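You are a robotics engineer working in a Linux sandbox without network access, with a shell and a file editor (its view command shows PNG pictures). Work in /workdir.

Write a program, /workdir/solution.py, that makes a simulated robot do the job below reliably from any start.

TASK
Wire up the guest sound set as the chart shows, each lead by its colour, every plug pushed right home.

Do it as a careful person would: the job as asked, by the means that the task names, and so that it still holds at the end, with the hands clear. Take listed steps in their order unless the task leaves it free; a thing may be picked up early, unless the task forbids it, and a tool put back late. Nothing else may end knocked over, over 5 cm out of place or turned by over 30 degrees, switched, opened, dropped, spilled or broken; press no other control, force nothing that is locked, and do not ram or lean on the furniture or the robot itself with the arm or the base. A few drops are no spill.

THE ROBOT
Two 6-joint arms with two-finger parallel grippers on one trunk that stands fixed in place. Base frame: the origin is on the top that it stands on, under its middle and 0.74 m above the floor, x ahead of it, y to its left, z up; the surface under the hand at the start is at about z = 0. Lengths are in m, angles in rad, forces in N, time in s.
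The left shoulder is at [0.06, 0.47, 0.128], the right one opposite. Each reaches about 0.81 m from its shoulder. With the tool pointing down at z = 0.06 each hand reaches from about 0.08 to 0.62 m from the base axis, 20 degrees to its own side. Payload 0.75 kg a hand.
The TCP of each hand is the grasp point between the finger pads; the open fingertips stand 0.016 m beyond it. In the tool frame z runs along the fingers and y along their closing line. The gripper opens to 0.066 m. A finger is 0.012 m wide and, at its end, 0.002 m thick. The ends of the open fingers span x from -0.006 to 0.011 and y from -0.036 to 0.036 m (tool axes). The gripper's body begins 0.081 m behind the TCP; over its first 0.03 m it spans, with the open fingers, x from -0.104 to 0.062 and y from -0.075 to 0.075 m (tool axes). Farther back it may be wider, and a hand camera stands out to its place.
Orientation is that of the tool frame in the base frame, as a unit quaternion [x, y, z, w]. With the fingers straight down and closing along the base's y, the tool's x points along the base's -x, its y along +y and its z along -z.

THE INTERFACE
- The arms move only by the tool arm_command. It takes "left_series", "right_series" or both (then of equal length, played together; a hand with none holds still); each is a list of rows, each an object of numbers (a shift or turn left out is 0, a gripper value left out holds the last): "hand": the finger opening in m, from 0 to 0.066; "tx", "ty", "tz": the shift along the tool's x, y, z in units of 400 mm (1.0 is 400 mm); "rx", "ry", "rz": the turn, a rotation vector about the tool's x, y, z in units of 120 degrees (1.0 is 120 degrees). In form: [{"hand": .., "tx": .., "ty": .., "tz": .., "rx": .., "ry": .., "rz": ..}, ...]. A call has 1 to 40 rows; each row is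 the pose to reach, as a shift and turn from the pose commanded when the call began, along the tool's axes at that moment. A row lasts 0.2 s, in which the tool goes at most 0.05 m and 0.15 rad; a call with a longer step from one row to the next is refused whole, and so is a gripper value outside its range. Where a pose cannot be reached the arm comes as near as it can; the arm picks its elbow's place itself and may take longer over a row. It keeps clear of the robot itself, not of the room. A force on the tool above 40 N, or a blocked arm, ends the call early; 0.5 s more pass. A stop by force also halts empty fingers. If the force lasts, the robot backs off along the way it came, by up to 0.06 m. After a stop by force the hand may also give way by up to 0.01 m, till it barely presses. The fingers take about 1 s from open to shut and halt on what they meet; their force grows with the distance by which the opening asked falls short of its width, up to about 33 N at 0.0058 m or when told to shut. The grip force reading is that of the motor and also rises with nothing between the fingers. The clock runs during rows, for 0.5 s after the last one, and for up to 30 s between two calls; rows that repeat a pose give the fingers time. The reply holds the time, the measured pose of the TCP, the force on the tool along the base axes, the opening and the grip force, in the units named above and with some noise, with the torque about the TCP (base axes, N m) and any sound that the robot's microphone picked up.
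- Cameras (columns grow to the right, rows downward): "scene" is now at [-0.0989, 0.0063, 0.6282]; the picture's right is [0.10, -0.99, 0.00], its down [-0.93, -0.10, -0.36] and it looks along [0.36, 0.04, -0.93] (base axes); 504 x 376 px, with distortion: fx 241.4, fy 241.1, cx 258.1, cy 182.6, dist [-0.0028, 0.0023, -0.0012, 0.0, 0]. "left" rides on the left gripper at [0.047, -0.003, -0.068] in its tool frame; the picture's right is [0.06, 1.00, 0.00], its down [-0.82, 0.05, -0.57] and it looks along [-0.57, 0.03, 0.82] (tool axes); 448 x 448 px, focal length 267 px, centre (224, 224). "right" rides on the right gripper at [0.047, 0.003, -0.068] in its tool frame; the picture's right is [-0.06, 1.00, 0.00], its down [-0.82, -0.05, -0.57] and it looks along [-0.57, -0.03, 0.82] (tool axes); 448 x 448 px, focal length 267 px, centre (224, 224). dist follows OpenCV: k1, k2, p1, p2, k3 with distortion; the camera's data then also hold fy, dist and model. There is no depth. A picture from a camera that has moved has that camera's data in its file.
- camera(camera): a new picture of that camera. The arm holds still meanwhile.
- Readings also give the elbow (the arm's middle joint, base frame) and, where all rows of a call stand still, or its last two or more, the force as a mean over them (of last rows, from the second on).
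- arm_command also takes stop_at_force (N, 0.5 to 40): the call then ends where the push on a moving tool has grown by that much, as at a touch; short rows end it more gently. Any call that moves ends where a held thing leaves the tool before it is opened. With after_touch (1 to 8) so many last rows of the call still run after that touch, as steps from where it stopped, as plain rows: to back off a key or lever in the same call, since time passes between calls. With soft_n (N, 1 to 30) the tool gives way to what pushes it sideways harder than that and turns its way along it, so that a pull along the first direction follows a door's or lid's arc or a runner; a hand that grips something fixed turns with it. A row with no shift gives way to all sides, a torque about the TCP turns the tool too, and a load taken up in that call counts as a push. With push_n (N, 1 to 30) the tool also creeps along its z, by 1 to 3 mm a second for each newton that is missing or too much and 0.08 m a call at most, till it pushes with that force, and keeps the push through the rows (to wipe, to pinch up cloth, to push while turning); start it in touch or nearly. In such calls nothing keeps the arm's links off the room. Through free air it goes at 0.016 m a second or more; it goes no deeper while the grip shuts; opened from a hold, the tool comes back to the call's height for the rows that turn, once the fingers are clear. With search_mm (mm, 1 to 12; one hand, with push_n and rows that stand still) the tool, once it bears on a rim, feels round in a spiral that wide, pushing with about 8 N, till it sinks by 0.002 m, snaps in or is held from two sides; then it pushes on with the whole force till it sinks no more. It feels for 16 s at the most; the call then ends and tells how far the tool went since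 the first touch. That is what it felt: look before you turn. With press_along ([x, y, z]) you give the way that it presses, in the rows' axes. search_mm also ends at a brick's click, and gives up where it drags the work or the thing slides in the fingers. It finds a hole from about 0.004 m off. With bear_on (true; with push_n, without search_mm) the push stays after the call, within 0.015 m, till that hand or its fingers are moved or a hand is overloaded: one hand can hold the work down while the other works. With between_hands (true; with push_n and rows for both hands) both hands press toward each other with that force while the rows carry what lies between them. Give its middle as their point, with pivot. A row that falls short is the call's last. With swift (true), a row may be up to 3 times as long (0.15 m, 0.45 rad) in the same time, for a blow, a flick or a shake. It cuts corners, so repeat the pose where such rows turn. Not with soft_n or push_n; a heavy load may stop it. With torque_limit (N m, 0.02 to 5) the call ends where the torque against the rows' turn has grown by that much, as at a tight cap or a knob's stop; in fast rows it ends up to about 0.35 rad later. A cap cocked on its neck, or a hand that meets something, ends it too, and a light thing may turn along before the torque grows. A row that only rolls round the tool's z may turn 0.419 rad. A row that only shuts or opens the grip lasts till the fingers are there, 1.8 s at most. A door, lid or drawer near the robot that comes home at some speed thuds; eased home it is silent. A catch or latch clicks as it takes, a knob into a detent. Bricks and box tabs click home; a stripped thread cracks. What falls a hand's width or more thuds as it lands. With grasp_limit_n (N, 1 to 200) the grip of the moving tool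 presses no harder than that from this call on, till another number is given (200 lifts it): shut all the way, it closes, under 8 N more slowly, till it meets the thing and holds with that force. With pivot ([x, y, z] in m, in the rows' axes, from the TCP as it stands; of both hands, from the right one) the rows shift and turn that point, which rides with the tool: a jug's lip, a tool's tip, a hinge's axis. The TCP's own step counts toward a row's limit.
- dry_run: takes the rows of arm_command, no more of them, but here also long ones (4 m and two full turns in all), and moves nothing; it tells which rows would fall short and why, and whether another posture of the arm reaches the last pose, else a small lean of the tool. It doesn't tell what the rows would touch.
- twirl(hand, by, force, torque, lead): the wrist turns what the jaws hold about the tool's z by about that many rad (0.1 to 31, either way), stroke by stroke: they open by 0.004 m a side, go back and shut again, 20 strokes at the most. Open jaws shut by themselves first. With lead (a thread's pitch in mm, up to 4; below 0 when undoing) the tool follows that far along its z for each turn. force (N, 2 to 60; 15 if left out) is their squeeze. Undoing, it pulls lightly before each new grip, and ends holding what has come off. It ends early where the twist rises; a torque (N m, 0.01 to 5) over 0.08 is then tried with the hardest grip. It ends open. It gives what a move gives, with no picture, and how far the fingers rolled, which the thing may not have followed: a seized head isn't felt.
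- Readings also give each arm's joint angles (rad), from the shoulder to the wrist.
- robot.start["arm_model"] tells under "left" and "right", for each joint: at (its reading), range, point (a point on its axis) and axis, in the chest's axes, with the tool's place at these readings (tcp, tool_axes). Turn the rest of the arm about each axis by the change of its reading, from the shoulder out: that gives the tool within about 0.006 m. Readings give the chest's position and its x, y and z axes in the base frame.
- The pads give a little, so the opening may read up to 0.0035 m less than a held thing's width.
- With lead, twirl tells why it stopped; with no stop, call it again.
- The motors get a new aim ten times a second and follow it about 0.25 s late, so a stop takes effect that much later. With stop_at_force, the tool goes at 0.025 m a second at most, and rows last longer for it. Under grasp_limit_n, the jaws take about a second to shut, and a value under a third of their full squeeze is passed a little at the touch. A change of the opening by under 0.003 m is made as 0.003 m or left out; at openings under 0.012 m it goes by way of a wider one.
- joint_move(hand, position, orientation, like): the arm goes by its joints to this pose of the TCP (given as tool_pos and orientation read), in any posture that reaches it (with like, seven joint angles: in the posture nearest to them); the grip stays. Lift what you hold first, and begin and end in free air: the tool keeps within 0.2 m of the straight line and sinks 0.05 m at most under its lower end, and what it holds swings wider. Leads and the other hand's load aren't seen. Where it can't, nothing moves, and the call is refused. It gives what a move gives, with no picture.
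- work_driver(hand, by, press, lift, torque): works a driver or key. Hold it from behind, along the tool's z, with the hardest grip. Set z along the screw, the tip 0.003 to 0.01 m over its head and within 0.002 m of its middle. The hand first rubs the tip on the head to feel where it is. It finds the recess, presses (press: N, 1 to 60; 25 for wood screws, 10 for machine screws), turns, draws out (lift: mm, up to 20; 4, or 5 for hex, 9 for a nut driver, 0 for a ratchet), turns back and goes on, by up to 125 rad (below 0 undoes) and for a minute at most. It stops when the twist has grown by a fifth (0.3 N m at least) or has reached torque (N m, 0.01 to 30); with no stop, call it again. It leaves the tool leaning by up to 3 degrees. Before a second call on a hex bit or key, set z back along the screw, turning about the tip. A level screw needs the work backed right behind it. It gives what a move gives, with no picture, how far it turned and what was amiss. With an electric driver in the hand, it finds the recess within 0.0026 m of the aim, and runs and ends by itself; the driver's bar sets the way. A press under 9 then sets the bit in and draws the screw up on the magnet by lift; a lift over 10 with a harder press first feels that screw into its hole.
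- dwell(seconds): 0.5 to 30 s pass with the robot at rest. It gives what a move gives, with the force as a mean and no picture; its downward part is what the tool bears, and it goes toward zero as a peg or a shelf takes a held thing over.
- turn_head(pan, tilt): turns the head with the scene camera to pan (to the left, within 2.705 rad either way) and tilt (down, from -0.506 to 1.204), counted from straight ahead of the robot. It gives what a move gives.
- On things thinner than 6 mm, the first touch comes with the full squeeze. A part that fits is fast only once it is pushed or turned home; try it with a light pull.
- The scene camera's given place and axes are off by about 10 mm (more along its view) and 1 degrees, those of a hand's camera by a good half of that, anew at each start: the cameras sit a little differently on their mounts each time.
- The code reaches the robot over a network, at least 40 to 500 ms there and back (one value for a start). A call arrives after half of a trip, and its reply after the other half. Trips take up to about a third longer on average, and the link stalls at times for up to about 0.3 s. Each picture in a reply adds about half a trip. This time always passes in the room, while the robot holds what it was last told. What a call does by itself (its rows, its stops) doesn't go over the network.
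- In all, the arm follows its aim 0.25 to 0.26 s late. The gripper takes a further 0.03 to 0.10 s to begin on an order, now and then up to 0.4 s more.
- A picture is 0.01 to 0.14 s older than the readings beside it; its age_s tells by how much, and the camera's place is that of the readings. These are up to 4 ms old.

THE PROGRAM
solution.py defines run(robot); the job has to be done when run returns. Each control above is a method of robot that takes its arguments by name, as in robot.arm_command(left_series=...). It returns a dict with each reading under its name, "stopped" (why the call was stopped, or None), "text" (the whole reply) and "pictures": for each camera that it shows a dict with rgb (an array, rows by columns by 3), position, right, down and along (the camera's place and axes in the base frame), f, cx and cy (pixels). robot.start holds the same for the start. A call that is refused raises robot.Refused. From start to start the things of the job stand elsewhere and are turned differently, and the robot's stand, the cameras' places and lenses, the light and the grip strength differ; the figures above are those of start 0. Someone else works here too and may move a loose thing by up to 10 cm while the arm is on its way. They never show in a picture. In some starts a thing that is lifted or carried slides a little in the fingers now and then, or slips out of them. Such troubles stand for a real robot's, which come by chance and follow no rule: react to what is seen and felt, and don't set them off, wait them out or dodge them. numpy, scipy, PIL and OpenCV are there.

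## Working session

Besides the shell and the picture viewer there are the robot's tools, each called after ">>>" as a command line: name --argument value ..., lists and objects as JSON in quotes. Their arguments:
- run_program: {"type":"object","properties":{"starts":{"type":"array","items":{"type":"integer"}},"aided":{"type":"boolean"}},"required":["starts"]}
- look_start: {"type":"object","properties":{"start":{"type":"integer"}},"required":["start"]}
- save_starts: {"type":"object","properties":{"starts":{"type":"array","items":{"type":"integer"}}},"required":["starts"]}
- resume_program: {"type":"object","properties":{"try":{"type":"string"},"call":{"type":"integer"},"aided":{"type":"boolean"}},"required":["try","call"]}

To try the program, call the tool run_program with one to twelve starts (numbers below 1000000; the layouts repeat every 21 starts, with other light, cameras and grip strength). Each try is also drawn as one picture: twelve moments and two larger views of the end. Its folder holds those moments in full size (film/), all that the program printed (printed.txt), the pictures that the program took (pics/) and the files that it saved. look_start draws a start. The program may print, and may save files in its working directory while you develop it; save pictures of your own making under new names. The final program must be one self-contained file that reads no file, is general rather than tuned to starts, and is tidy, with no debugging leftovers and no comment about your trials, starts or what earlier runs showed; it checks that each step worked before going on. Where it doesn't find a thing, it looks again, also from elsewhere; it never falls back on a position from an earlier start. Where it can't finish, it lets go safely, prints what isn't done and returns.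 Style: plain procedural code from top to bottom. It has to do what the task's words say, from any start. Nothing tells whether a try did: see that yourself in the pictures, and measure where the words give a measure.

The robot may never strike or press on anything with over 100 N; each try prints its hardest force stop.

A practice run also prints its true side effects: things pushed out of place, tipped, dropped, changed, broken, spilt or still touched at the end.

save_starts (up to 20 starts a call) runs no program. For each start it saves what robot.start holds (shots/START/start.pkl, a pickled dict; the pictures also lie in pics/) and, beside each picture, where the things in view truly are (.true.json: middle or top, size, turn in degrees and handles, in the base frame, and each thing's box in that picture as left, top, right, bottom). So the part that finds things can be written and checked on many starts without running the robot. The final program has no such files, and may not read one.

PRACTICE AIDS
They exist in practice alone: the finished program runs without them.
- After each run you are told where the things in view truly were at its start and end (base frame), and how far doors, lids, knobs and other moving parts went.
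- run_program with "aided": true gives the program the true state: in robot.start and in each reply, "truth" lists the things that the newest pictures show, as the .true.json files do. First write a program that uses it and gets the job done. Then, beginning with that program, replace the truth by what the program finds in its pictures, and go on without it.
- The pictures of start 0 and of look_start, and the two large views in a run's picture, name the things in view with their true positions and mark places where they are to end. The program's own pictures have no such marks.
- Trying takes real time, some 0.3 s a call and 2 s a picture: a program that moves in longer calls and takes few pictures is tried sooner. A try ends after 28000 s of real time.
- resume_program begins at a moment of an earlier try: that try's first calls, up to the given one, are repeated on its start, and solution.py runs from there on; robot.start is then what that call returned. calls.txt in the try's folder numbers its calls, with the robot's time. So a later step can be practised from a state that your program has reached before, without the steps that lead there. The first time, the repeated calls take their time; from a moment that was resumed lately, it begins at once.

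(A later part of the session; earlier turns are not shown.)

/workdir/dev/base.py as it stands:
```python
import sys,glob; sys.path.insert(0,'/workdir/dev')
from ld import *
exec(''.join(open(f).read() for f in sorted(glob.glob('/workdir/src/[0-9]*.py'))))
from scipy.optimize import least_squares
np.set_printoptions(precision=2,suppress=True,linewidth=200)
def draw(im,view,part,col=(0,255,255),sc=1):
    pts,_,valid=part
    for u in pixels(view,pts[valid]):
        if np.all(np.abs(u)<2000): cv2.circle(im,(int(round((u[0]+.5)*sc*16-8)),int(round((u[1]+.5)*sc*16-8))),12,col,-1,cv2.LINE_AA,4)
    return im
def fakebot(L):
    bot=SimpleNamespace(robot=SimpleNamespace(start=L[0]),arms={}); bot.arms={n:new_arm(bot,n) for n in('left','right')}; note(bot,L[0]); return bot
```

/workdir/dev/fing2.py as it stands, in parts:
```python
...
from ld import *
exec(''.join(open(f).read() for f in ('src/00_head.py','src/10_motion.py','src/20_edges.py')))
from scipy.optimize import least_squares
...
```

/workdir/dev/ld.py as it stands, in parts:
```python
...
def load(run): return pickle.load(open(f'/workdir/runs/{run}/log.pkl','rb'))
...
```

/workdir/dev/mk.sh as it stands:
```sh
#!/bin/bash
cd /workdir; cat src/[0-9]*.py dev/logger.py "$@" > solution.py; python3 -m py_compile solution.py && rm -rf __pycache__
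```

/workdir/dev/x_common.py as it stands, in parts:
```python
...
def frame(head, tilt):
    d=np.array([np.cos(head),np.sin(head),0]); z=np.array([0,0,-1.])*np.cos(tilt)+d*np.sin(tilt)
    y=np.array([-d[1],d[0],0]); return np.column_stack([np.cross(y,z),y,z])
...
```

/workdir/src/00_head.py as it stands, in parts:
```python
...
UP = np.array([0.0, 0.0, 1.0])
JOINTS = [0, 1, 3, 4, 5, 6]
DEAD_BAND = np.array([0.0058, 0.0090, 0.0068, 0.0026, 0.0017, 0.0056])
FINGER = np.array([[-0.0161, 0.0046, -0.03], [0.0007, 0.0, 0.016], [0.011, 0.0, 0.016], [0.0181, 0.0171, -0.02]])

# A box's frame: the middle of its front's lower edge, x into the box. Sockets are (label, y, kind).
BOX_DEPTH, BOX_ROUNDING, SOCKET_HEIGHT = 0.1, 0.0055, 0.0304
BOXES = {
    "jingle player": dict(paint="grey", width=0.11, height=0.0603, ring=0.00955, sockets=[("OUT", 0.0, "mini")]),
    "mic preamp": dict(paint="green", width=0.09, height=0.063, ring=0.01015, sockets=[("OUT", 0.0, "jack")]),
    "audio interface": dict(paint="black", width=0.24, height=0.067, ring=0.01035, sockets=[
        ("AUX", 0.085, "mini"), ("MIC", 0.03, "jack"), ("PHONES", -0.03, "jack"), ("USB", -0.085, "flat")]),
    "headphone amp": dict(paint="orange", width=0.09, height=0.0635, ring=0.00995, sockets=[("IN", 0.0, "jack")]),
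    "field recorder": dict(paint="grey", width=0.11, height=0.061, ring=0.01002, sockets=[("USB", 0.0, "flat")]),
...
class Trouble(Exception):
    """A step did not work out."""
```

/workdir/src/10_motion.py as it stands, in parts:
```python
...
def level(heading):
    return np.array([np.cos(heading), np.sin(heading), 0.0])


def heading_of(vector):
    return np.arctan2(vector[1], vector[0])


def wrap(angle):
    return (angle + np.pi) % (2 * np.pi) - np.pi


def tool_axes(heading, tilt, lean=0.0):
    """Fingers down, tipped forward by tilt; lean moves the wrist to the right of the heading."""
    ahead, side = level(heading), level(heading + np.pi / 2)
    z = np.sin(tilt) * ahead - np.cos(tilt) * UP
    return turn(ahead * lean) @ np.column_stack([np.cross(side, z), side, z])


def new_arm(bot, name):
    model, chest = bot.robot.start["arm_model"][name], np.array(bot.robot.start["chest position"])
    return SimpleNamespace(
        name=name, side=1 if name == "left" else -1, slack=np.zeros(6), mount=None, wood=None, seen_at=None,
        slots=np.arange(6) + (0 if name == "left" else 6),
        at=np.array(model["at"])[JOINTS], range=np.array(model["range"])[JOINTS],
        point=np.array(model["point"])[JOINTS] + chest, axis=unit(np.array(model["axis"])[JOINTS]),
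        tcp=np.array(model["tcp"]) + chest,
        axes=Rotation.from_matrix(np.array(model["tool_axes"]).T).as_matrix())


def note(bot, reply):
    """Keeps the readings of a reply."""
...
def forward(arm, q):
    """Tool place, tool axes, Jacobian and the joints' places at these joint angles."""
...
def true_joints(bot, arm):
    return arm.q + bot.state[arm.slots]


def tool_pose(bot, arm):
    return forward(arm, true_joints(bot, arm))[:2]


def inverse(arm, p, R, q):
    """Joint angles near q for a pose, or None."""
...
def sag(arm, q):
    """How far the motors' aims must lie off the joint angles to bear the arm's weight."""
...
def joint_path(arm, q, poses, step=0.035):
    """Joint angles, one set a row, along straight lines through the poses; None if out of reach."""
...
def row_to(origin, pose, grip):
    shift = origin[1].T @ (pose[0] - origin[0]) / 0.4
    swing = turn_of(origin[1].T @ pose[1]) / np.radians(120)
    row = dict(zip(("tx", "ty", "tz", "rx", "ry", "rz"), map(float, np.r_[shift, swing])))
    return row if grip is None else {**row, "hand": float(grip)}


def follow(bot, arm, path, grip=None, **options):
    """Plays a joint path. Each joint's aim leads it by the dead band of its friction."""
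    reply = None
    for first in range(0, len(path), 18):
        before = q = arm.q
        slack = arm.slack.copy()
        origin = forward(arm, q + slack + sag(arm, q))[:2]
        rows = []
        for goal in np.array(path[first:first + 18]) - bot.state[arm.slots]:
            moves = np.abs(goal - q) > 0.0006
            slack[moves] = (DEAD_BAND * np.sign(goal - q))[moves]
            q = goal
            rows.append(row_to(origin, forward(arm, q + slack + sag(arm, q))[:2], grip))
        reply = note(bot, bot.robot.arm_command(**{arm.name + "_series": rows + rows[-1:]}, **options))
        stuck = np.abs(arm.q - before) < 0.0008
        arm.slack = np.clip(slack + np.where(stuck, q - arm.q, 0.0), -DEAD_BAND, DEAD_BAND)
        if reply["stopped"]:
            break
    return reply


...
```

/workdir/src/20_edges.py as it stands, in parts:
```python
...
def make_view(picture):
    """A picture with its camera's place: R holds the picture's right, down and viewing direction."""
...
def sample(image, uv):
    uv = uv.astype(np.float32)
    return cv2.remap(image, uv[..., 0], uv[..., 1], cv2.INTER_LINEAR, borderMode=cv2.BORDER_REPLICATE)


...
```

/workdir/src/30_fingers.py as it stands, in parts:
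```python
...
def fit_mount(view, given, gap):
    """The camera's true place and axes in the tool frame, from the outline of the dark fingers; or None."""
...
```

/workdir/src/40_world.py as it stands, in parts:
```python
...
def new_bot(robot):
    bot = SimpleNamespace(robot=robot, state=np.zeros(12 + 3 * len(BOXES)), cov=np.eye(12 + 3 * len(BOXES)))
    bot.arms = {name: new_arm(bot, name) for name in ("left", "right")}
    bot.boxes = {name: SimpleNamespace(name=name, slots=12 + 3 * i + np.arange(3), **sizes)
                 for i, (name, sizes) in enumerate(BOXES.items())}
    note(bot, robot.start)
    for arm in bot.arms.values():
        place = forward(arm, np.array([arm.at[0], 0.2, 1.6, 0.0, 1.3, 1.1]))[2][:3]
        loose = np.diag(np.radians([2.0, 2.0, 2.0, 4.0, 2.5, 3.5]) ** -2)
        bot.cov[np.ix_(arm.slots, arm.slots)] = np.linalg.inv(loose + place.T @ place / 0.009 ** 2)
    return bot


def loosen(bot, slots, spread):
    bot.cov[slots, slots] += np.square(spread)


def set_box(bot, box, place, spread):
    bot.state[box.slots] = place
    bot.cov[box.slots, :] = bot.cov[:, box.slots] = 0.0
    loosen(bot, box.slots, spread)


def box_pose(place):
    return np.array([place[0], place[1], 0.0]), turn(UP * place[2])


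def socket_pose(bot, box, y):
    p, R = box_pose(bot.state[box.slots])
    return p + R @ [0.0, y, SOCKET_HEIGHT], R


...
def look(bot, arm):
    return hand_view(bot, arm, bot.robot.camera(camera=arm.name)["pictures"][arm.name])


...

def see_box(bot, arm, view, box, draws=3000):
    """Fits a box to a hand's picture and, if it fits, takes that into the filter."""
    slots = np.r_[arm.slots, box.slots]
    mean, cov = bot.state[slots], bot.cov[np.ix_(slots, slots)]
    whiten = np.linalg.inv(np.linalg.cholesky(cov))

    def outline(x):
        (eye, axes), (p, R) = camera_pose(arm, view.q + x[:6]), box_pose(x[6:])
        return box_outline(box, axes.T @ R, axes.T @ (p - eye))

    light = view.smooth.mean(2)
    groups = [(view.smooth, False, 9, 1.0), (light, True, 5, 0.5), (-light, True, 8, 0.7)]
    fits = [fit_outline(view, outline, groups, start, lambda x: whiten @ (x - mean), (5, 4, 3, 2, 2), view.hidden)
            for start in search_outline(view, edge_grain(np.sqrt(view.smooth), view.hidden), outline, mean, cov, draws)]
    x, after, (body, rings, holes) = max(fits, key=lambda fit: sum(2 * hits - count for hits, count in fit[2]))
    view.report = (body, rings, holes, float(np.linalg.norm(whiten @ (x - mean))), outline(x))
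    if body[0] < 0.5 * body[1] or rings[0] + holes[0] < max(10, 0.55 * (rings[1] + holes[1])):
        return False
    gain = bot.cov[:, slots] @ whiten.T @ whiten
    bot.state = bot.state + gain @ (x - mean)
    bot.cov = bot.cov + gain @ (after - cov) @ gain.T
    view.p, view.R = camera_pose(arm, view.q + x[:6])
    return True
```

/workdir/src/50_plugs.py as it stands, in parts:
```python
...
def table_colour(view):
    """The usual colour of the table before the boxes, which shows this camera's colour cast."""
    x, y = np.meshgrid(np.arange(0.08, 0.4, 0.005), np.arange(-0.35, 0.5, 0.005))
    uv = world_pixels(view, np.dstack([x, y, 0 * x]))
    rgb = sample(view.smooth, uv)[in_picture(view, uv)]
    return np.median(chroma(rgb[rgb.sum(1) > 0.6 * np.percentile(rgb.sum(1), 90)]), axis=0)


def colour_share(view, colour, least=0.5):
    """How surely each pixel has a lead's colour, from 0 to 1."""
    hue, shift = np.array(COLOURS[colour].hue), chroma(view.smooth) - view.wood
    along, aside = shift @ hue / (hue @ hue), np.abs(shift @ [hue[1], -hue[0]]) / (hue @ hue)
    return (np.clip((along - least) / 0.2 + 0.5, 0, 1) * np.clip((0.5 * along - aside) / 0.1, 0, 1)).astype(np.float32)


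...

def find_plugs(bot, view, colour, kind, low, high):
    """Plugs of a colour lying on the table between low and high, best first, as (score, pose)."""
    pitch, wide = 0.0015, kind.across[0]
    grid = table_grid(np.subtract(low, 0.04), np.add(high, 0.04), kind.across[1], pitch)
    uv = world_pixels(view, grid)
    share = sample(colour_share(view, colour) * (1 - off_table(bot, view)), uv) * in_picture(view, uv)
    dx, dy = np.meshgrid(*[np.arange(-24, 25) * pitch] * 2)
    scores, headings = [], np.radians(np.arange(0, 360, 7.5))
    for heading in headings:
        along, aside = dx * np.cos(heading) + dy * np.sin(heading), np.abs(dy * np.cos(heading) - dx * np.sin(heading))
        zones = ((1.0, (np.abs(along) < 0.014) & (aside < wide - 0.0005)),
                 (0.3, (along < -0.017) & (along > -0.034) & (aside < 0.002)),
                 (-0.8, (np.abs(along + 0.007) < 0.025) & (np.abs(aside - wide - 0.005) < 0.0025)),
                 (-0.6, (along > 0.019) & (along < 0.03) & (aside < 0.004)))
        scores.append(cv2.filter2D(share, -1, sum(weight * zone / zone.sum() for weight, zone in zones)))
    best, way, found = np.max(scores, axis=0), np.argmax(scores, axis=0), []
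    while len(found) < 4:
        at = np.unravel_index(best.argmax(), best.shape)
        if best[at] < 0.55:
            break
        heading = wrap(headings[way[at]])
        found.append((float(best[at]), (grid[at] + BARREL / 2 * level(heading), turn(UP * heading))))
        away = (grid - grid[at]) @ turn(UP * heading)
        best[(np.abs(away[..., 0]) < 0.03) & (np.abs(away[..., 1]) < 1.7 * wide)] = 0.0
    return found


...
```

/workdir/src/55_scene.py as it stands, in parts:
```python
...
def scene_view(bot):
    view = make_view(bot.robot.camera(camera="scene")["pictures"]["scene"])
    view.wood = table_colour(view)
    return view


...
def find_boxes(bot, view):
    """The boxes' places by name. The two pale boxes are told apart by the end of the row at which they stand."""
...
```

```bash
cd /workdir && python3 - <<'E'
s=open('src/10_motion.py').read()
i=s.index('def follow(')
s=s[:i]+'''def command(bot, arm, rows, **options):
    return note(bot, bot.robot.arm_command(**{arm.name + "_series": rows}, **options))


def follow(bot, arm, path, grip=None, **options):
    """Plays a joint path. Each joint's aim leads it by the dead band of its friction, which is learnt on the way."""
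    for first in range(0, len(path), 18):
        before = q = arm.q
        slack = arm.slack.copy()
        origin = forward(arm, q + slack + sag(arm, q))[:2]
        rows = []
        for goal in np.array(path[first:first + 18]) - bot.state[arm.slots]:
            moves = np.abs(goal - q) > 0.0006
            slack[moves] = (arm.band * np.sign(goal - q))[moves]
            q = goal
            rows.append(row_to(origin, forward(arm, q + slack + sag(arm, q))[:2], grip))
        if command(bot, arm, rows + rows[-1:], **options)["stopped"]:
            arm.slack = np.zeros(6)
            return False
        if np.abs(q - before).max() < 0.08 and np.linalg.norm(arm.force) < 8:
            learnt = arm.band + 0.35 * (q - arm.q) * np.sign(slack) * (slack * arm.slack < 0)
            arm.band = np.clip(learnt, 0.7 * DEAD_BAND, 1.7 * DEAD_BAND)
        stuck = np.abs(arm.q - before) < 0.0008
        arm.slack = np.clip(slack + np.where(stuck, q - arm.q, 0.0), -arm.band, arm.band)
    return True


def move(bot, arm, poses, grip=None, step=0.035, **options):
    """Goes along straight lines through the poses; tells whether nothing stopped it."""
    path = joint_path(arm, true_joints(bot, arm), poses, step)
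    if path is None:
        raise Trouble("a pose is out of the %s arm's reach" % arm.name)
    return follow(bot, arm, path, grip, **options)


def shift(bot, arm, by, grip=None, **options):
    p, R = tool_pose(bot, arm)
    return move(bot, arm, [(p + by, R)], grip, **options)


def set_grip(bot, arm, opening):
    command(bot, arm, [{"hand": float(opening)}])


def press(bot, arm, along, force, rows, **options):
    """Creeps along a direction (tool axes) till it pushes with this force; returns the reply."""
    reply = command(bot, arm, [{}] * rows, push_n=float(force), press_along=[float(v) for v in along], **options)
    arm.slack = np.zeros(6)
    return reply


'''
s=s.replace("slack=np.zeros(6), mount=None,","slack=np.zeros(6), band=DEAD_BAND, held=None, mount=None,")
open('src/10_motion.py','w').write(s)
s=open('src/00_head.py').read()
s=s.replace("DEAD_BAND = np.array([0.0058, 0.0090, 0.0068, 0.0026, 0.0017, 0.0056])","DEAD_BAND = np.array([0.0062, 0.0098, 0.0068, 0.0026, 0.0017, 0.0056])")
s=s.replace("\n# A box's frame","""PAD = np.array([0.006, 0.0, 0.016])
TRAVEL_HEIGHT = 0.13
ELBOW_ROOM = 0.105

# A box's frame""")
open('src/00_head.py','w').write(s)
s=open('src/40_world.py').read()
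s=s.replace("if body[0] < 0.5 * body[1] or rings[0] + holes[0] < max(10, 0.55 * (rings[1] + holes[1])):","if body[0] < 0.6 * body[1] - 6 or rings[0] + holes[0] < max(least, 0.55 * (rings[1] + holes[1])):").replace("box, draws=3000):","box, draws=3000, least=10):")
s=s.replace("state=np.zeros(12","jobs=[], scene_shift=np.zeros(3), state=np.zeros(12")
open('src/40_world.py','w').write(s)
s=open('src/50_plugs.py').read()
s=s.replace('def find_plugs(bot, view, colour, kind, low, high):','def find_plugs(bot, view, colour, kind, low, high, least=0.5):').replace("sample(colour_share(view, colour) * (1 - off_table","sample(colour_share(view, colour, least) * (1 - off_table")
open('src/50_plugs.py','w').write(s)
E
cat > src/60_room.py <<'E'
# ---------------------------------------------------------------- keeping clear

def block(low, high, pitch):
    steps = [np.linspace(a, b, int(np.ceil((b - a) / pitch)) + 1) for a, b in zip(low, high)]
    return np.stack(np.meshgrid(*steps), -1).reshape(-1, 3)


def hand_points(gap):
    """Points on the fingers, the gripper's body, its camera and the wrist, in the tool frame."""
    depth = np.arange(0.0, 0.098, 0.004)[:, None]
    x = 0.0007 - 0.365 * depth + np.linspace(0, 1, 4) * (0.0103 + 0.565 * depth)
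    fingers = [np.dstack(np.broadcast_arrays(x, side * (gap / 2 + 0.002 + 0.42 * depth), 0.016 - depth)).reshape(-1, 3)
               for side in (1, -1)]
    return np.vstack(fingers + [block((-0.104, -0.075, -0.111), (0.062, 0.075, -0.081), 0.03),
                                block((0.03, -0.025, -0.1), (0.075, 0.025, -0.05), 0.025),
                                block((-0.04, -0.04, -0.2), (0.04, 0.04, -0.12), 0.04)])


def room(bot, points):
    """How far the nearest of these points stays from the boxes, the plugs in them, the pole and the arms' feet."""
    x, y, z = points.T
    least = min((np.hypot(x, y) - np.interp(z, [0.058, 0.062, 0.1, 0.11], [0.05, 0.04, 0.04, 0.026])).min(),
                (np.hypot(x - 0.06, np.abs(y) - 0.47) - np.interp(z, [0.02, 0.03], [0.105, 0.07])).min())
    blocks = [(box_pose(bot.state[box.slots]), (front, -box.width / 2, -1.0), (BOX_DEPTH, box.width / 2, top))
              for box in bot.boxes.values() for front, top in ((0.0, box.height), (0.04, 0.08))]
    blocks += [(socket_pose(bot, job.box, job.y), (-0.05, -0.009, -1.0), (0.0, 0.009, 0.007)) for job in bot.jobs if job.done]
    for (p, R), low, high in blocks:
        local = (points - p) @ R
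        beyond = np.maximum(low - local, local - high)
        least = min(least, (np.linalg.norm(np.maximum(beyond, 0), axis=1) + np.minimum(beyond.max(1), 0)).min())
    return least


def elbow_in(arm, q):
    """The left upper arm must not swing far out to the side, where the wall is."""
    return arm.side < 0 or 0.3 * np.sin(-q[1]) * np.sin(q[0]) + 0.057 * abs(np.cos(q[0])) < ELBOW_ROOM


def reachable(arm, pose):
    away = heading_of(pose[0] - arm.point[0])
    roll = wrap(heading_of(pose[1][:, 1]) - np.pi / 2 - away)
    q = inverse(arm, *pose, np.array([-away * arm.side, 0.1, 1.8, 0.0, 1.2, roll]))
    return q is not None and elbow_in(arm, q)


def fits(bot, arm, pose, points, margin):
    return room(bot, pose[0] + points @ pose[1].T) >= margin and reachable(arm, pose)


def free_route(bot, arm, routes, points, margin=0.008):
    """The first of these lists of poses along which all stays clear; its ends may lie closer to things."""
    q = true_joints(bot, arm)
    room_at = lambda pose: room(bot, pose[0] + points @ pose[1].T)
    for route in routes:
        need = min(margin, room_at(tool_pose(bot, arm)) - 0.002, room_at(route[-1]) - 0.002)
        path = joint_path(arm, q, route, 0.015)
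        if path and all((elbow_in(arm, step) or not elbow_in(arm, q)) and room_at(forward(arm, step)) >= need for step in path):
            return route
    raise Trouble("the %s hand has no free way" % arm.name)


def raised(pose, height):
    return pose[0] + UP * max(0.0, height - pose[0][2]), pose[1]


def halfway(arm, a, b, height):
    """Poses in open space between two others, with the wrist in the middle of its range."""
    middle = np.clip((a[0] + b[0]) / 2, [0.2, -0.25, height], [0.25, 0.25, height])
    return [(p, tool_axes(heading_of(p - arm.point[0]), 0.0)) for p in (middle, np.array([0.22, 0.15 * arm.side, height]))]


def travel(bot, arm, goal, grip):
    """Takes the empty hand up, across and down to a pose."""
    here = tool_pose(bot, arm)
    routes = []
    for height in (TRAVEL_HEIGHT, 0.2):
        ends = [[raised(pose, height)] for pose in (here, goal)]
        slant = [[(pose[0] - pose[1][:, 2] * max(0.0, height - pose[0][2]), pose[1])] for pose in (here, goal)]
        for via in [[]] + [[pose] for pose in halfway(arm, here, goal, height)]:
            routes += [up + via + down + [goal] for up in (ends[0], slant[0]) for down in (ends[1], slant[1])]
    route = free_route(bot, arm, routes, hand_points(max(arm.gap, grip)))
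    low_start = here[0][2] < TRAVEL_HEIGHT - 0.03 and grip > arm.gap + 0.005
    if not (move(bot, arm, route[:1]) and move(bot, arm, route[1:], grip) if low_start else move(bot, arm, route, grip)):
        raise Trouble("the %s arm was stopped on its way" % arm.name)


def park(bot, arm):
    goal = np.array([0.3, 0.42 * arm.side, 0.26]), tool_axes(0.0, 0.0)
    if np.linalg.norm(tool_pose(bot, arm)[0] - goal[0]) > 0.03:
        travel(bot, arm, goal, 0.066)


def leanings(tilts, leans):
    """Pairs of tilt and lean in radians; the earlier in their lists, the sooner."""
    pairs = sorted((i + j, j, tilt, side * lean) for i, tilt in enumerate(tilts) for j, lean in enumerate(leans)
                   for side in ((1, -1) if lean else (1,)))
    return [np.radians(pair[2:]) for pair in pairs]


E
cat > src/70_boxes.py <<'E'
# ---------------------------------------------------------------- getting ready

def calibrate_hand(bot, arm):
    """Finds how the hand's camera sits on its mount, and its colour cast, over the bare table."""
    for x, y, heading in ((0.2, 0.22, -0.6), (0.22, 0.15, -1.2), (0.24, 0.28, -0.2)):
        travel(bot, arm, (np.array([x, y * arm.side, 0.15]), tool_axes(heading * arm.side, -0.1)), 0.034)
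        view = make_view(bot.robot.camera(camera=arm.name)["pictures"][arm.name])
        given = arm.R.T @ (view.p - arm.p), arm.R.T @ view.R
        arm.mount, arm.wood = fit_mount(view, given, arm.gap), table_colour(view)
        if arm.mount is not None:
            return
    arm.mount = given


def spot_boxes(bot):
    """The boxes' places as the head sees them, with both arms out of its way."""
    for arm in bot.arms.values():
        park(bot, arm)
    for pan, tilt in ((0.0, 1.08), (0.15, 0.95), (-0.15, 1.18)):
        bot.robot.turn_head(pan=pan, tilt=tilt)
        places = find_boxes(bot, scene_view(bot))
        if places is not None:
            return places
    raise Trouble("the five boxes are not to be seen")


def survey(bot, arm, box, y=0.0):
    """Measures a box with the empty hand's camera; if it is not where it was, the head looks for it first."""
    for back, up, again in ((0.07, 0.1, False), (0.09, 0.14, False), (0.07, 0.1, True), (0.1, 0.11, False)):
        if again:
            set_box(bot, box, spot_boxes(bot)[box.name] + bot.scene_shift, [0.01, 0.01, 0.05])
        p, R = socket_pose(bot, box, y)
        poses = [(p - (back - near) * R[:, 0] + (up + near) * UP, tool_axes(heading_of(R[:, 0]), tilt, lean))
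                 for near in (0.0, 0.03) for tilt, lean in leanings((11, 4), (0, 8, 16))]
        pose = next((pose for pose in poses if fits(bot, arm, pose, hand_points(0.066), 0.01)), None)
        if pose is not None:
            travel(bot, arm, pose, 0.066)
            view = look(bot, arm)
            if see_box(bot, arm, view, box, 30000):
                return view
            loosen(bot, box.slots, [0.012, 0.012, 0.06])
    raise Trouble("the %s is not to be found" % box.name)


def seat(bot, arm, box):
    """Slides a box back against the rail with the fingertips, so that it stands firm when a plug is pushed in."""
    p, R = box_pose(bot.state[box.slots])
    ahead, gap = level(0.0), 0.045
    tip = p - (0.012 + 0.03 * abs(R[1, 0])) * ahead + 0.021 * UP
    for tilt, lean in leanings((27, 22), (0, 7, 14, 21)):
        axes = tool_axes(0.0, tilt, lean)
        pose = tip - axes @ PAD + UP * gap / 2 * abs(np.sin(lean)), axes
        if fits(bot, arm, pose, hand_points(gap), 0.002):
            break
    else:
        return
    travel(bot, arm, pose, gap)
    start = tool_pose(bot, arm)[0]
    for _ in range(8):
        last = tool_pose(bot, arm)[0]
        reply = press(bot, arm, axes.T @ ahead, box.slides_at, 6)
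        if reply["stopped"] or (tool_pose(bot, arm)[0] - last) @ ahead < 0.002 or (last - start) @ ahead > 0.11:
            break
    p_tool, axes = tool_pose(bot, arm)
    set_box(bot, box, [(p_tool + axes @ FINGER[1])[0], p[1] + (p_tool - start)[1], 0.0], [0.004, 0.01, 0.07])
    shift(bot, arm, 0.015 * UP - 0.015 * ahead)


def prepare(bot):
    places = spot_boxes(bot)
    for name, box in bot.boxes.items():
        set_box(bot, box, places[name], [0.007, 0.008, 0.045])
    for axis in (12, 13):
        bot.cov[axis::3, axis::3] += 0.013 ** 2
    for arm, names in zip(bot.arms.values(), (("mic preamp", "audio interface", "jingle player"),
                                              ("headphone amp", "field recorder"))):
        calibrate_hand(bot, arm)
        for name in names:
            survey(bot, arm, bot.boxes[name])
            bot.scene_shift += (bot.state[bot.boxes[name].slots] - places[name]) * [1, 1, 0] / len(places)
        for name in names:
            seat(bot, arm, bot.boxes[name])
            survey(bot, arm, bot.boxes[name])
        park(bot, arm)


E
sed -i 's/paint="grey", /&slides_at=17, /; s/paint="green", /&slides_at=17, /; s/paint="orange", /&slides_at=17, /; s/paint="black", /&slides_at=28, /' src/00_head.py
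cat > dev/logger.py <<'E'
import pickle, time, traceback, functools
np.set_printoptions(precision=1, suppress=True, linewidth=200)
LOG=[]; DBG=open('dbg.txt','w')
def dbg(*a): print('[%d]'%(len(LOG)-1),*a,file=DBG,flush=True)
class Spy:
    def __init__(s,robot):
        s._r=robot; s.Refused=robot.Refused; s.truth=robot.start.get('truth'); s.n=0
        s.start={k:v for k,v in robot.start.items() if k!='truth'}; LOG.append(dict(robot.start,call='start'))
    def __getattr__(s,name):
        if name.startswith('__'): raise AttributeError(name)
        def f(**kw):
            s.n+=1
            r=getattr(s._r,name)(**kw); LOG.append(dict(r,call=name,args=kw,n=s.n))
            if 'truth' in r: s.truth=r['truth']
            if r.get('stopped'): dbg('STOP',r['stopped'][:110])
            if r.get('heard'): dbg('HEARD',r['heard'])
            for l in r.get('text','').split('\n'):
                if 'lean' in l or 'short' in l: dbg('TEXT',l[:160])
            return r
        return f
def dump():
    for r in LOG:
        for c in r.get('pictures',{}).values(): c['png']=cv2.imencode('.png',c['rgb'])[1]; del c['rgb']
    pickle.dump(LOG,open('log.pkl','wb'))
def keep(view,tag):
    r=[r for r in LOG if r.get('pictures')][-1]; r['tag']=(r.get('tag','')+' '+tag).strip(); r['view']={k:v for k,v in vars(view).items() if k in('report','plug_report','p','R','wood')}
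def hook(name,after=None,before=None):
    if name not in globals(): return
    f=globals()[name]
    def g(*a,**k):
        if before: before(*a,**k)
        try: r=f(*a,**k)
        except Trouble as e: dbg('TROUBLE in',name,e); raise
        if after: after(r,*a,**k)
        return r
    globals()[name]=g
def _box(r,bot,arm,view,box,*a,**k):
    keep(view,box.name[:6]+('' if r else ' FAIL')); view.box_ok=r
    if arm.held is None or not r: dbg('see_box',box.name,r,view.report[:3],'%.1f'%view.report[3],bot.state[box.slots]*[1000,1000,57.3])
hook('see_box',_box)
hook('fit_plug',lambda r,view,colour,*a,**k:keep(view,'%s %d/%d'%(colour,*view.plug_report[:2])))
hook('seat',before=lambda bot,arm,box:dbg('SEAT',box.name))
hook('press',lambda r,bot,arm,along,force,*a,**k:dbg(' press',force,arm.p*1000,arm.force))
hook('travel'); hook('survey')
E
sed -i "s|^def load(run): .*|def load(run):\n    L=pickle.load(open(f'/workdir/runs/{run}/log.pkl','rb'))\n    for r in L:\n        for c in r.get('pictures',{}).values():\n            if 'png' in c: c['rgb']=cv2.imdecode(c['png'],1)\n    return L|" dev/ld.py
cat > dev/x7.py <<'E'
def run(robot):
    robot=Spy(robot)
    try:
        bot=new_bot(robot); prepare(bot); dbg(np.degrees(bot.state[:12]),bot.scene_shift*1000); scene_view(bot)
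    finally: dump()
E
dev/mk.sh dev/x7.py; python3 - <<'E'
exec(open('/workdir/dev/base.py').read())
L=load('010_start0'); bot=new_bot(SimpleNamespace(start=L[0]))
for a in bot.arms.values():
    print(a.name,a.axis[0],a.axis[5],a.q,a.range.T)
    for H in(-3,-2,-1,0,1,2,3): print(H,reachable(a,(np.array([.25,.1*a.side,.03]),tool_axes(H,.26))),end='; ')
E
```

```text
left [ 0.  0. -1.] [ 0.02 -0.01  1.  ] [ 0.43 -0.09  1.65  0.    1.61  0.42] [[-3.05 -1.82  0.03 -3.05 -1.83 -3.05]
 [ 3.05  1.22  3.11  3.05  2.2   3.05]]
-3 True; -2 True; -1 True; 0 True; 1 True; 2 False; 3 True; right [0. 0. 1.] [-0.01 -0.02 -1.  ] [1.11 0.7  0.48 0.   1.99 1.1 ] [[-3.05 -1.82  0.03 -3.05 -1.83 -3.05]
 [ 3.05  1.22  3.11  3.05  2.2   3.05]]
-3 False; -2 False; -1 False; 0 True; 1 True; 2 True; 3 False; 
```

```bash
cd /workdir && ls -la . src dev && wc -l src/*.py
```

```text
.:
total 88
drwxr-xr-x  9 agent agent  4096 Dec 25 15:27 .
drwxr-xr-x 22 root  root   4096 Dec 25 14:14 ..
drwxr-xr-x  2 agent agent  4096 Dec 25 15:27 dev
drwxr-xr-x  2 agent agent  4096 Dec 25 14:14 pics
drwxr-xr-x 16 agent agent  4096 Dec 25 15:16 runs
drwxr-xr-x 22 agent agent  4096 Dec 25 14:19 shots
-rw-r--r--  1 agent agent 46861 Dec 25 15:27 solution.py
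drwxr-xr-x  2 agent agent  4096 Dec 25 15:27 src
drwxr-xr-x  3 agent agent  4096 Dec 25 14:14 start0
drwxr-xr-x  2 agent agent  4096 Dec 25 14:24 view

dev:
total 192
drwxr-xr-x 2 agent agent  4096 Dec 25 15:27 .
drwxr-xr-x 9 agent agent  4096 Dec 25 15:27 ..
-rw-r--r-- 1 agent agent  1632 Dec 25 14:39 an1.py
-rw-r--r-- 1 agent agent  1198 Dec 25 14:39 an2.py
-rw-r--r-- 1 agent agent   499 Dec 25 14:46 an3.py
-rw-r--r-- 1 agent agent  1063 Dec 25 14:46 an4.py
-rw-r--r-- 1 agent agent   672 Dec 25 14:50 base.py
-rw-r--r-- 1 agent agent  6836 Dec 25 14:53 boxcal.py
-rw-r--r-- 1 agent agent  1416 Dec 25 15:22 col1.py
-rw-r--r-- 1 agent agent   564 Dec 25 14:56 err1.py
-rw-r--r-- 1 agent agent   957 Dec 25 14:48 fing.py
-rw-r--r-- 1 agent agent  3189 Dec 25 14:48 fing2.py
-rw-r--r-- 1 agent agent   902 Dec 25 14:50 fing3.py
-rw-r--r-- 1 agent agent   968 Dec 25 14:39 kin.py
-rw-r--r-- 1 agent agent  1212 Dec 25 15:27 ld.py
-rw-r--r-- 1 agent agent  2204 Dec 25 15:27 logger.py
-rwxr-xr-x 1 agent agent   133 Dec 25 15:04 mk.sh
-rw-r--r-- 1 agent agent   824 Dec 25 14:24 mont.py
-rw-r--r-- 1 agent agent  2192 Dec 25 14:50 mounts.pkl
-rw-r--r-- 1 agent agent  5108 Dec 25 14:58 plugcal.py
-rw-r--r-- 1 agent agent  1556 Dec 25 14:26 pnp0.py
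-rw-r--r-- 1 agent agent 18793 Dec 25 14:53 poses.pkl
-rw-r--r-- 1 agent agent   867 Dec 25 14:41 rect0.py
-rw-r--r-- 1 agent agent  1327 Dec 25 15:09 show.py
-rw-r--r-- 1 agent agent   767 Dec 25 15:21 small.py
-rw-r--r-- 1 agent agent  1214 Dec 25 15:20 stiff.py
-rw-r--r-- 1 agent agent  1541 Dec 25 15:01 t_box.py
-rw-r--r-- 1 agent agent  1009 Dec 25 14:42 t_ik.py
-rw-r--r-- 1 agent agent  2343 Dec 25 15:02 t_plug.py
-rw-r--r-- 1 agent agent   895 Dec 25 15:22 t_scene.py
-rw-r--r-- 1 agent agent   555 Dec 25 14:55 v1.py
-rw-r--r-- 1 agent agent   998 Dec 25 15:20 v2.py
-rw-r--r-- 1 agent agent   930 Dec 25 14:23 x1.py
-rw-r--r-- 1 agent agent  1386 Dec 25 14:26 x2.py
-rw-r--r-- 1 agent agent   721 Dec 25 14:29 x3.py
-rw-r--r-- 1 agent agent  1708 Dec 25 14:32 x4.py
-rw-r--r-- 1 agent agent  2244 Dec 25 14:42 x5.py
-rw-r--r-- 1 agent agent  4444 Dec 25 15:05 x6.py
-rw-r--r-- 1 agent agent  1107 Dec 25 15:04 x6a.py
-rw-r--r-- 1 agent agent   178 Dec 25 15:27 x7.py
-rw-r--r-- 1 agent agent  1584 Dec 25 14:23 x_common.py

src:
total 68
drwxr-xr-x 2 agent agent  4096 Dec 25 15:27 .
drwxr-xr-x 9 agent agent  4096 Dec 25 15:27 ..
-rw-r--r-- 1 agent agent  2358 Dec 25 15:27 00_head.py
-rw-r--r-- 1 agent agent  6737 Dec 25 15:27 10_motion.py
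-rw-r--r-- 1 agent agent 10129 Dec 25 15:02 20_edges.py
-rw-r--r-- 1 agent agent  2250 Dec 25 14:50 30_fingers.py
-rw-r--r-- 1 agent agent  4287 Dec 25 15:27 40_world.py
-rw-r--r-- 1 agent agent  6345 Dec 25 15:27 50_plugs.py
-rw-r--r-- 1 agent agent  3348 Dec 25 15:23 55_scene.py
-rw-r--r-- 1 agent agent  5030 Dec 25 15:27 60_room.py
-rw-r--r-- 1 agent agent  3995 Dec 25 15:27 70_boxes.py
   48 src/00_head.py
  172 src/10_motion.py
  182 src/20_edges.py
   42 src/30_fingers.py
   95 src/40_world.py
  128 src/50_plugs.py
   57 src/55_scene.py
   99 src/60_room.py
   86 src/70_boxes.py
  909 total
```

```bash
cd /workdir && cat src/00_head.py src/10_motion.py
```

```text
"""Wires up the guest sound set: four leads, eight plugs, each steered home by the hand's camera."""

from types import SimpleNamespace

import cv2
import numpy as np
from scipy.spatial.transform import Rotation

UP = np.array([0.0, 0.0, 1.0])
JOINTS = [0, 1, 3, 4, 5, 6]
DEAD_BAND = np.array([0.0062, 0.0098, 0.0068, 0.0026, 0.0017, 0.0056])
FINGER = np.array([[-0.0161, 0.0046, -0.03], [0.0007, 0.0, 0.016], [0.011, 0.0, 0.016], [0.0181, 0.0171, -0.02]])
PAD = np.array([0.006, 0.0, 0.016])
TRAVEL_HEIGHT = 0.13
ELBOW_ROOM = 0.105

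# A box's frame: the middle of its front's lower edge, x into the box. Sockets are (label, y, kind).
BOX_DEPTH, BOX_ROUNDING, SOCKET_HEIGHT = 0.1, 0.0055, 0.0304
BOXES = {
    "jingle player": dict(paint="grey", slides_at=17, width=0.11, height=0.0603, ring=0.00955, sockets=[("OUT", 0.0, "mini")]),
    "mic preamp": dict(paint="green", slides_at=17, width=0.09, height=0.063, ring=0.01015, sockets=[("OUT", 0.0, "jack")]),
    "audio interface": dict(paint="black", slides_at=28, width=0.24, height=0.067, ring=0.01035, sockets=[
        ("AUX", 0.085, "mini"), ("MIC", 0.03, "jack"), ("PHONES", -0.03, "jack"), ("USB", -0.085, "flat")]),
    "headphone amp": dict(paint="orange", slides_at=17, width=0.09, height=0.0635, ring=0.00995, sockets=[("IN", 0.0, "jack")]),
    "field recorder": dict(paint="grey", slides_at=17, width=0.11, height=0.061, ring=0.01002, sockets=[("USB", 0.0, "flat")]),
}

# A plug's frame: the middle of its barrel's front, x along the pin. Sizes across are half sizes.
BARREL, RELIEF = 0.03, 0.01
KINDS = {
    "mini": SimpleNamespace(flat=False, across=(0.0059, 0.0059), pin=0.014, hole=(0.00219, 0.00219)),
    "jack": SimpleNamespace(flat=False, across=(0.00685, 0.00685), pin=0.03, hole=(0.00363, 0.00363)),
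    "flat": SimpleNamespace(flat=True, across=(0.00895, 0.0056), pin=0.009, hole=(0.00663, 0.00281)),
}

# hue: the way from the table's colour in (log red/green, log blue/green); tint: weights that bring the colour out.
COLOURS = {
    "red": SimpleNamespace(hue=(1.05, 0.24), tint=(1.0, -1.2, 0.0)),
    "yellow": SimpleNamespace(hue=(0.0, -1.0), tint=(0.0, 1.0, -1.2)),
    "blue": SimpleNamespace(hue=(-0.9, 0.87), tint=(-1.0, 0.0, 1.0)),
    "purple": SimpleNamespace(hue=(0.55, 1.34), tint=(0.0, -1.0, 1.0)),
}


class Trouble(Exception):
    """A step did not work out."""


# ---------------------------------------------------------------- arms

def turn(vector):
    return cv2.Rodrigues(np.asarray(vector, float))[0]


def turn_of(matrix):
    return Rotation.from_matrix(matrix).as_rotvec()


def unit(vector):
    return vector / np.linalg.norm(vector, axis=-1, keepdims=True)


def level(heading):
    return np.array([np.cos(heading), np.sin(heading), 0.0])


def heading_of(vector):
    return np.arctan2(vector[1], vector[0])


def wrap(angle):
    return (angle + np.pi) % (2 * np.pi) - np.pi


def tool_axes(heading, tilt, lean=0.0):
    """Fingers down, tipped forward by tilt; lean moves the wrist to the right of the heading."""
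    ahead, side = level(heading), level(heading + np.pi / 2)
    z = np.sin(tilt) * ahead - np.cos(tilt) * UP
    return turn(ahead * lean) @ np.column_stack([np.cross(side, z), side, z])


def new_arm(bot, name):
    model, chest = bot.robot.start["arm_model"][name], np.array(bot.robot.start["chest position"])
    return SimpleNamespace(
        name=name, side=1 if name == "left" else -1, slack=np.zeros(6), band=DEAD_BAND, held=None, mount=None, wood=None, seen_at=None,
        slots=np.arange(6) + (0 if name == "left" else 6),
        at=np.array(model["at"])[JOINTS], range=np.array(model["range"])[JOINTS],
        point=np.array(model["point"])[JOINTS] + chest, axis=unit(np.array(model["axis"])[JOINTS]),
        tcp=np.array(model["tcp"]) + chest,
        axes=Rotation.from_matrix(np.array(model["tool_axes"]).T).as_matrix())


def note(bot, reply):
    """Keeps the readings of a reply."""
    for arm in bot.arms.values():
        if arm.name + "_tool_pos" in reply:
            arm.q = np.array(reply[arm.name + "_joint angles"])[JOINTS]
            arm.p = np.array(reply[arm.name + "_tool_pos"])
            arm.R = Rotation.from_quat(reply[arm.name + "_orientation"]).as_matrix()
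            arm.gap = reply[arm.name + "_finger_gap"]
            arm.force = np.array(reply[arm.name + "_contact_force"])
    return reply


def forward(arm, q):
    """Tool place, tool axes, Jacobian and the joints' places at these joint angles."""
    R, t = np.eye(3), np.zeros(3)
    axes, points = np.empty((6, 3)), np.empty((6, 3))
    for i in range(6):
        axes[i], points[i] = R @ arm.axis[i], R @ arm.point[i] + t
        step = turn(axes[i] * (q[i] - arm.at[i]))
        R, t = step @ R, step @ (t - points[i]) + points[i]
    p = R @ arm.tcp + t
    return p, R @ arm.axes, np.vstack([np.cross(axes, p - points).T, axes.T]), points


def true_joints(bot, arm):
    return arm.q + bot.state[arm.slots]


def tool_pose(bot, arm):
    return forward(arm, true_joints(bot, arm))[:2]


def inverse(arm, p, R, q):
    """Joint angles near q for a pose, or None."""
    q = q.copy()
    for _ in range(30):
        here, axes, jacobian, _ = forward(arm, q)
        miss = np.r_[p - here, turn_of(R @ axes.T)]
        if np.abs(miss).max() < 2e-5:
            return q if np.all((q > arm.range[:, 0] + 0.02) & (q < arm.range[:, 1] - 0.02)) else None
        step = np.linalg.solve(jacobian.T @ jacobian + 1e-6 * np.eye(6), jacobian.T @ miss)
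        q += step / max(1.0, np.abs(step).max() / 0.4)
    return None


def sag(arm, q):
    """How far the motors' aims must lie off the joint angles to bear the arm's weight."""
    _, _, jacobian, points = forward(arm, q)
    axes = jacobian[3:].T
    lever = lambda joint, place: np.cross(axes[joint], place - points[joint])[2]
    hand = points[5]
    return np.array([0.0, 0.045 * lever(1, (points[2] + 2 * hand) / 3), 0.028 * lever(2, hand), 0.0, 0.0, 0.0])


def joint_path(arm, q, poses, step=0.035):
    """Joint angles, one set a row, along straight lines through the poses; None if out of reach."""
    p0, R0 = forward(arm, q)[:2]
    path = []
    for p, R in poses:
        swing = turn_of(R @ R0.T)
        count = int(max(1, np.ceil(np.linalg.norm(p - p0) / step), np.ceil(np.linalg.norm(swing) / 0.11)))
        for k in range(1, count + 1):
            last, q = q, inverse(arm, p0 + (p - p0) * k / count, turn(swing * k / count) @ R0, q)
            if q is None or np.abs(q - last).max() > 0.7:
                return None
            path.append(q)
        p0, R0 = p, R
    return path


def row_to(origin, pose, grip):
    shift = origin[1].T @ (pose[0] - origin[0]) / 0.4
    swing = turn_of(origin[1].T @ pose[1]) / np.radians(120)
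    row = dict(zip(("tx", "ty", "tz", "rx", "ry", "rz"), map(float, np.r_[shift, swing])))
    return row if grip is None else {**row, "hand": float(grip)}


def command(bot, arm, rows, **options):
    return note(bot, bot.robot.arm_command(**{arm.name + "_series": rows}, **options))


def follow(bot, arm, path, grip=None, **options):
    """Plays a joint path. Each joint's aim leads it by the dead band of its friction, which is learnt on the way."""
    for first in range(0, len(path), 18):
        before = q = arm.q
        slack = arm.slack.copy()
        origin = forward(arm, q + slack + sag(arm, q))[:2]
        rows = []
        for goal in np.array(path[first:first + 18]) - bot.state[arm.slots]:
            moves = np.abs(goal - q) > 0.0006
            slack[moves] = (arm.band * np.sign(goal - q))[moves]
            q = goal
            rows.append(row_to(origin, forward(arm, q + slack + sag(arm, q))[:2], grip))
        if command(bot, arm, rows + rows[-1:], **options)["stopped"]:
            arm.slack = np.zeros(6)
            return False
        if np.abs(q - before).max() < 0.08 and np.linalg.norm(arm.force) < 8:
            learnt = arm.band + 0.35 * (q - arm.q) * np.sign(slack) * (slack * arm.slack < 0)
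            arm.band = np.clip(learnt, 0.7 * DEAD_BAND, 1.7 * DEAD_BAND)
        stuck = np.abs(arm.q - before) < 0.0008
        arm.slack = np.clip(slack + np.where(stuck, q - arm.q, 0.0), -arm.band, arm.band)
    return True


def move(bot, arm, poses, grip=None, step=0.035, **options):
    """Goes along straight lines through the poses; tells whether nothing stopped it."""
    path = joint_path(arm, true_joints(bot, arm), poses, step)
    if path is None:
        raise Trouble("a pose is out of the %s arm's reach" % arm.name)
    return follow(bot, arm, path, grip, **options)


def shift(bot, arm, by, grip=None, **options):
    p, R = tool_pose(bot, arm)
    return move(bot, arm, [(p + by, R)], grip, **options)


def set_grip(bot, arm, opening):
    command(bot, arm, [{"hand": float(opening)}])


def press(bot, arm, along, force, rows, **options):
    """Creeps along a direction (tool axes) till it pushes with this force; returns the reply."""
    reply = command(bot, arm, [{}] * rows, push_n=float(force), press_along=[float(v) for v in along], **options)
    arm.slack = np.zeros(6)
    return reply
```

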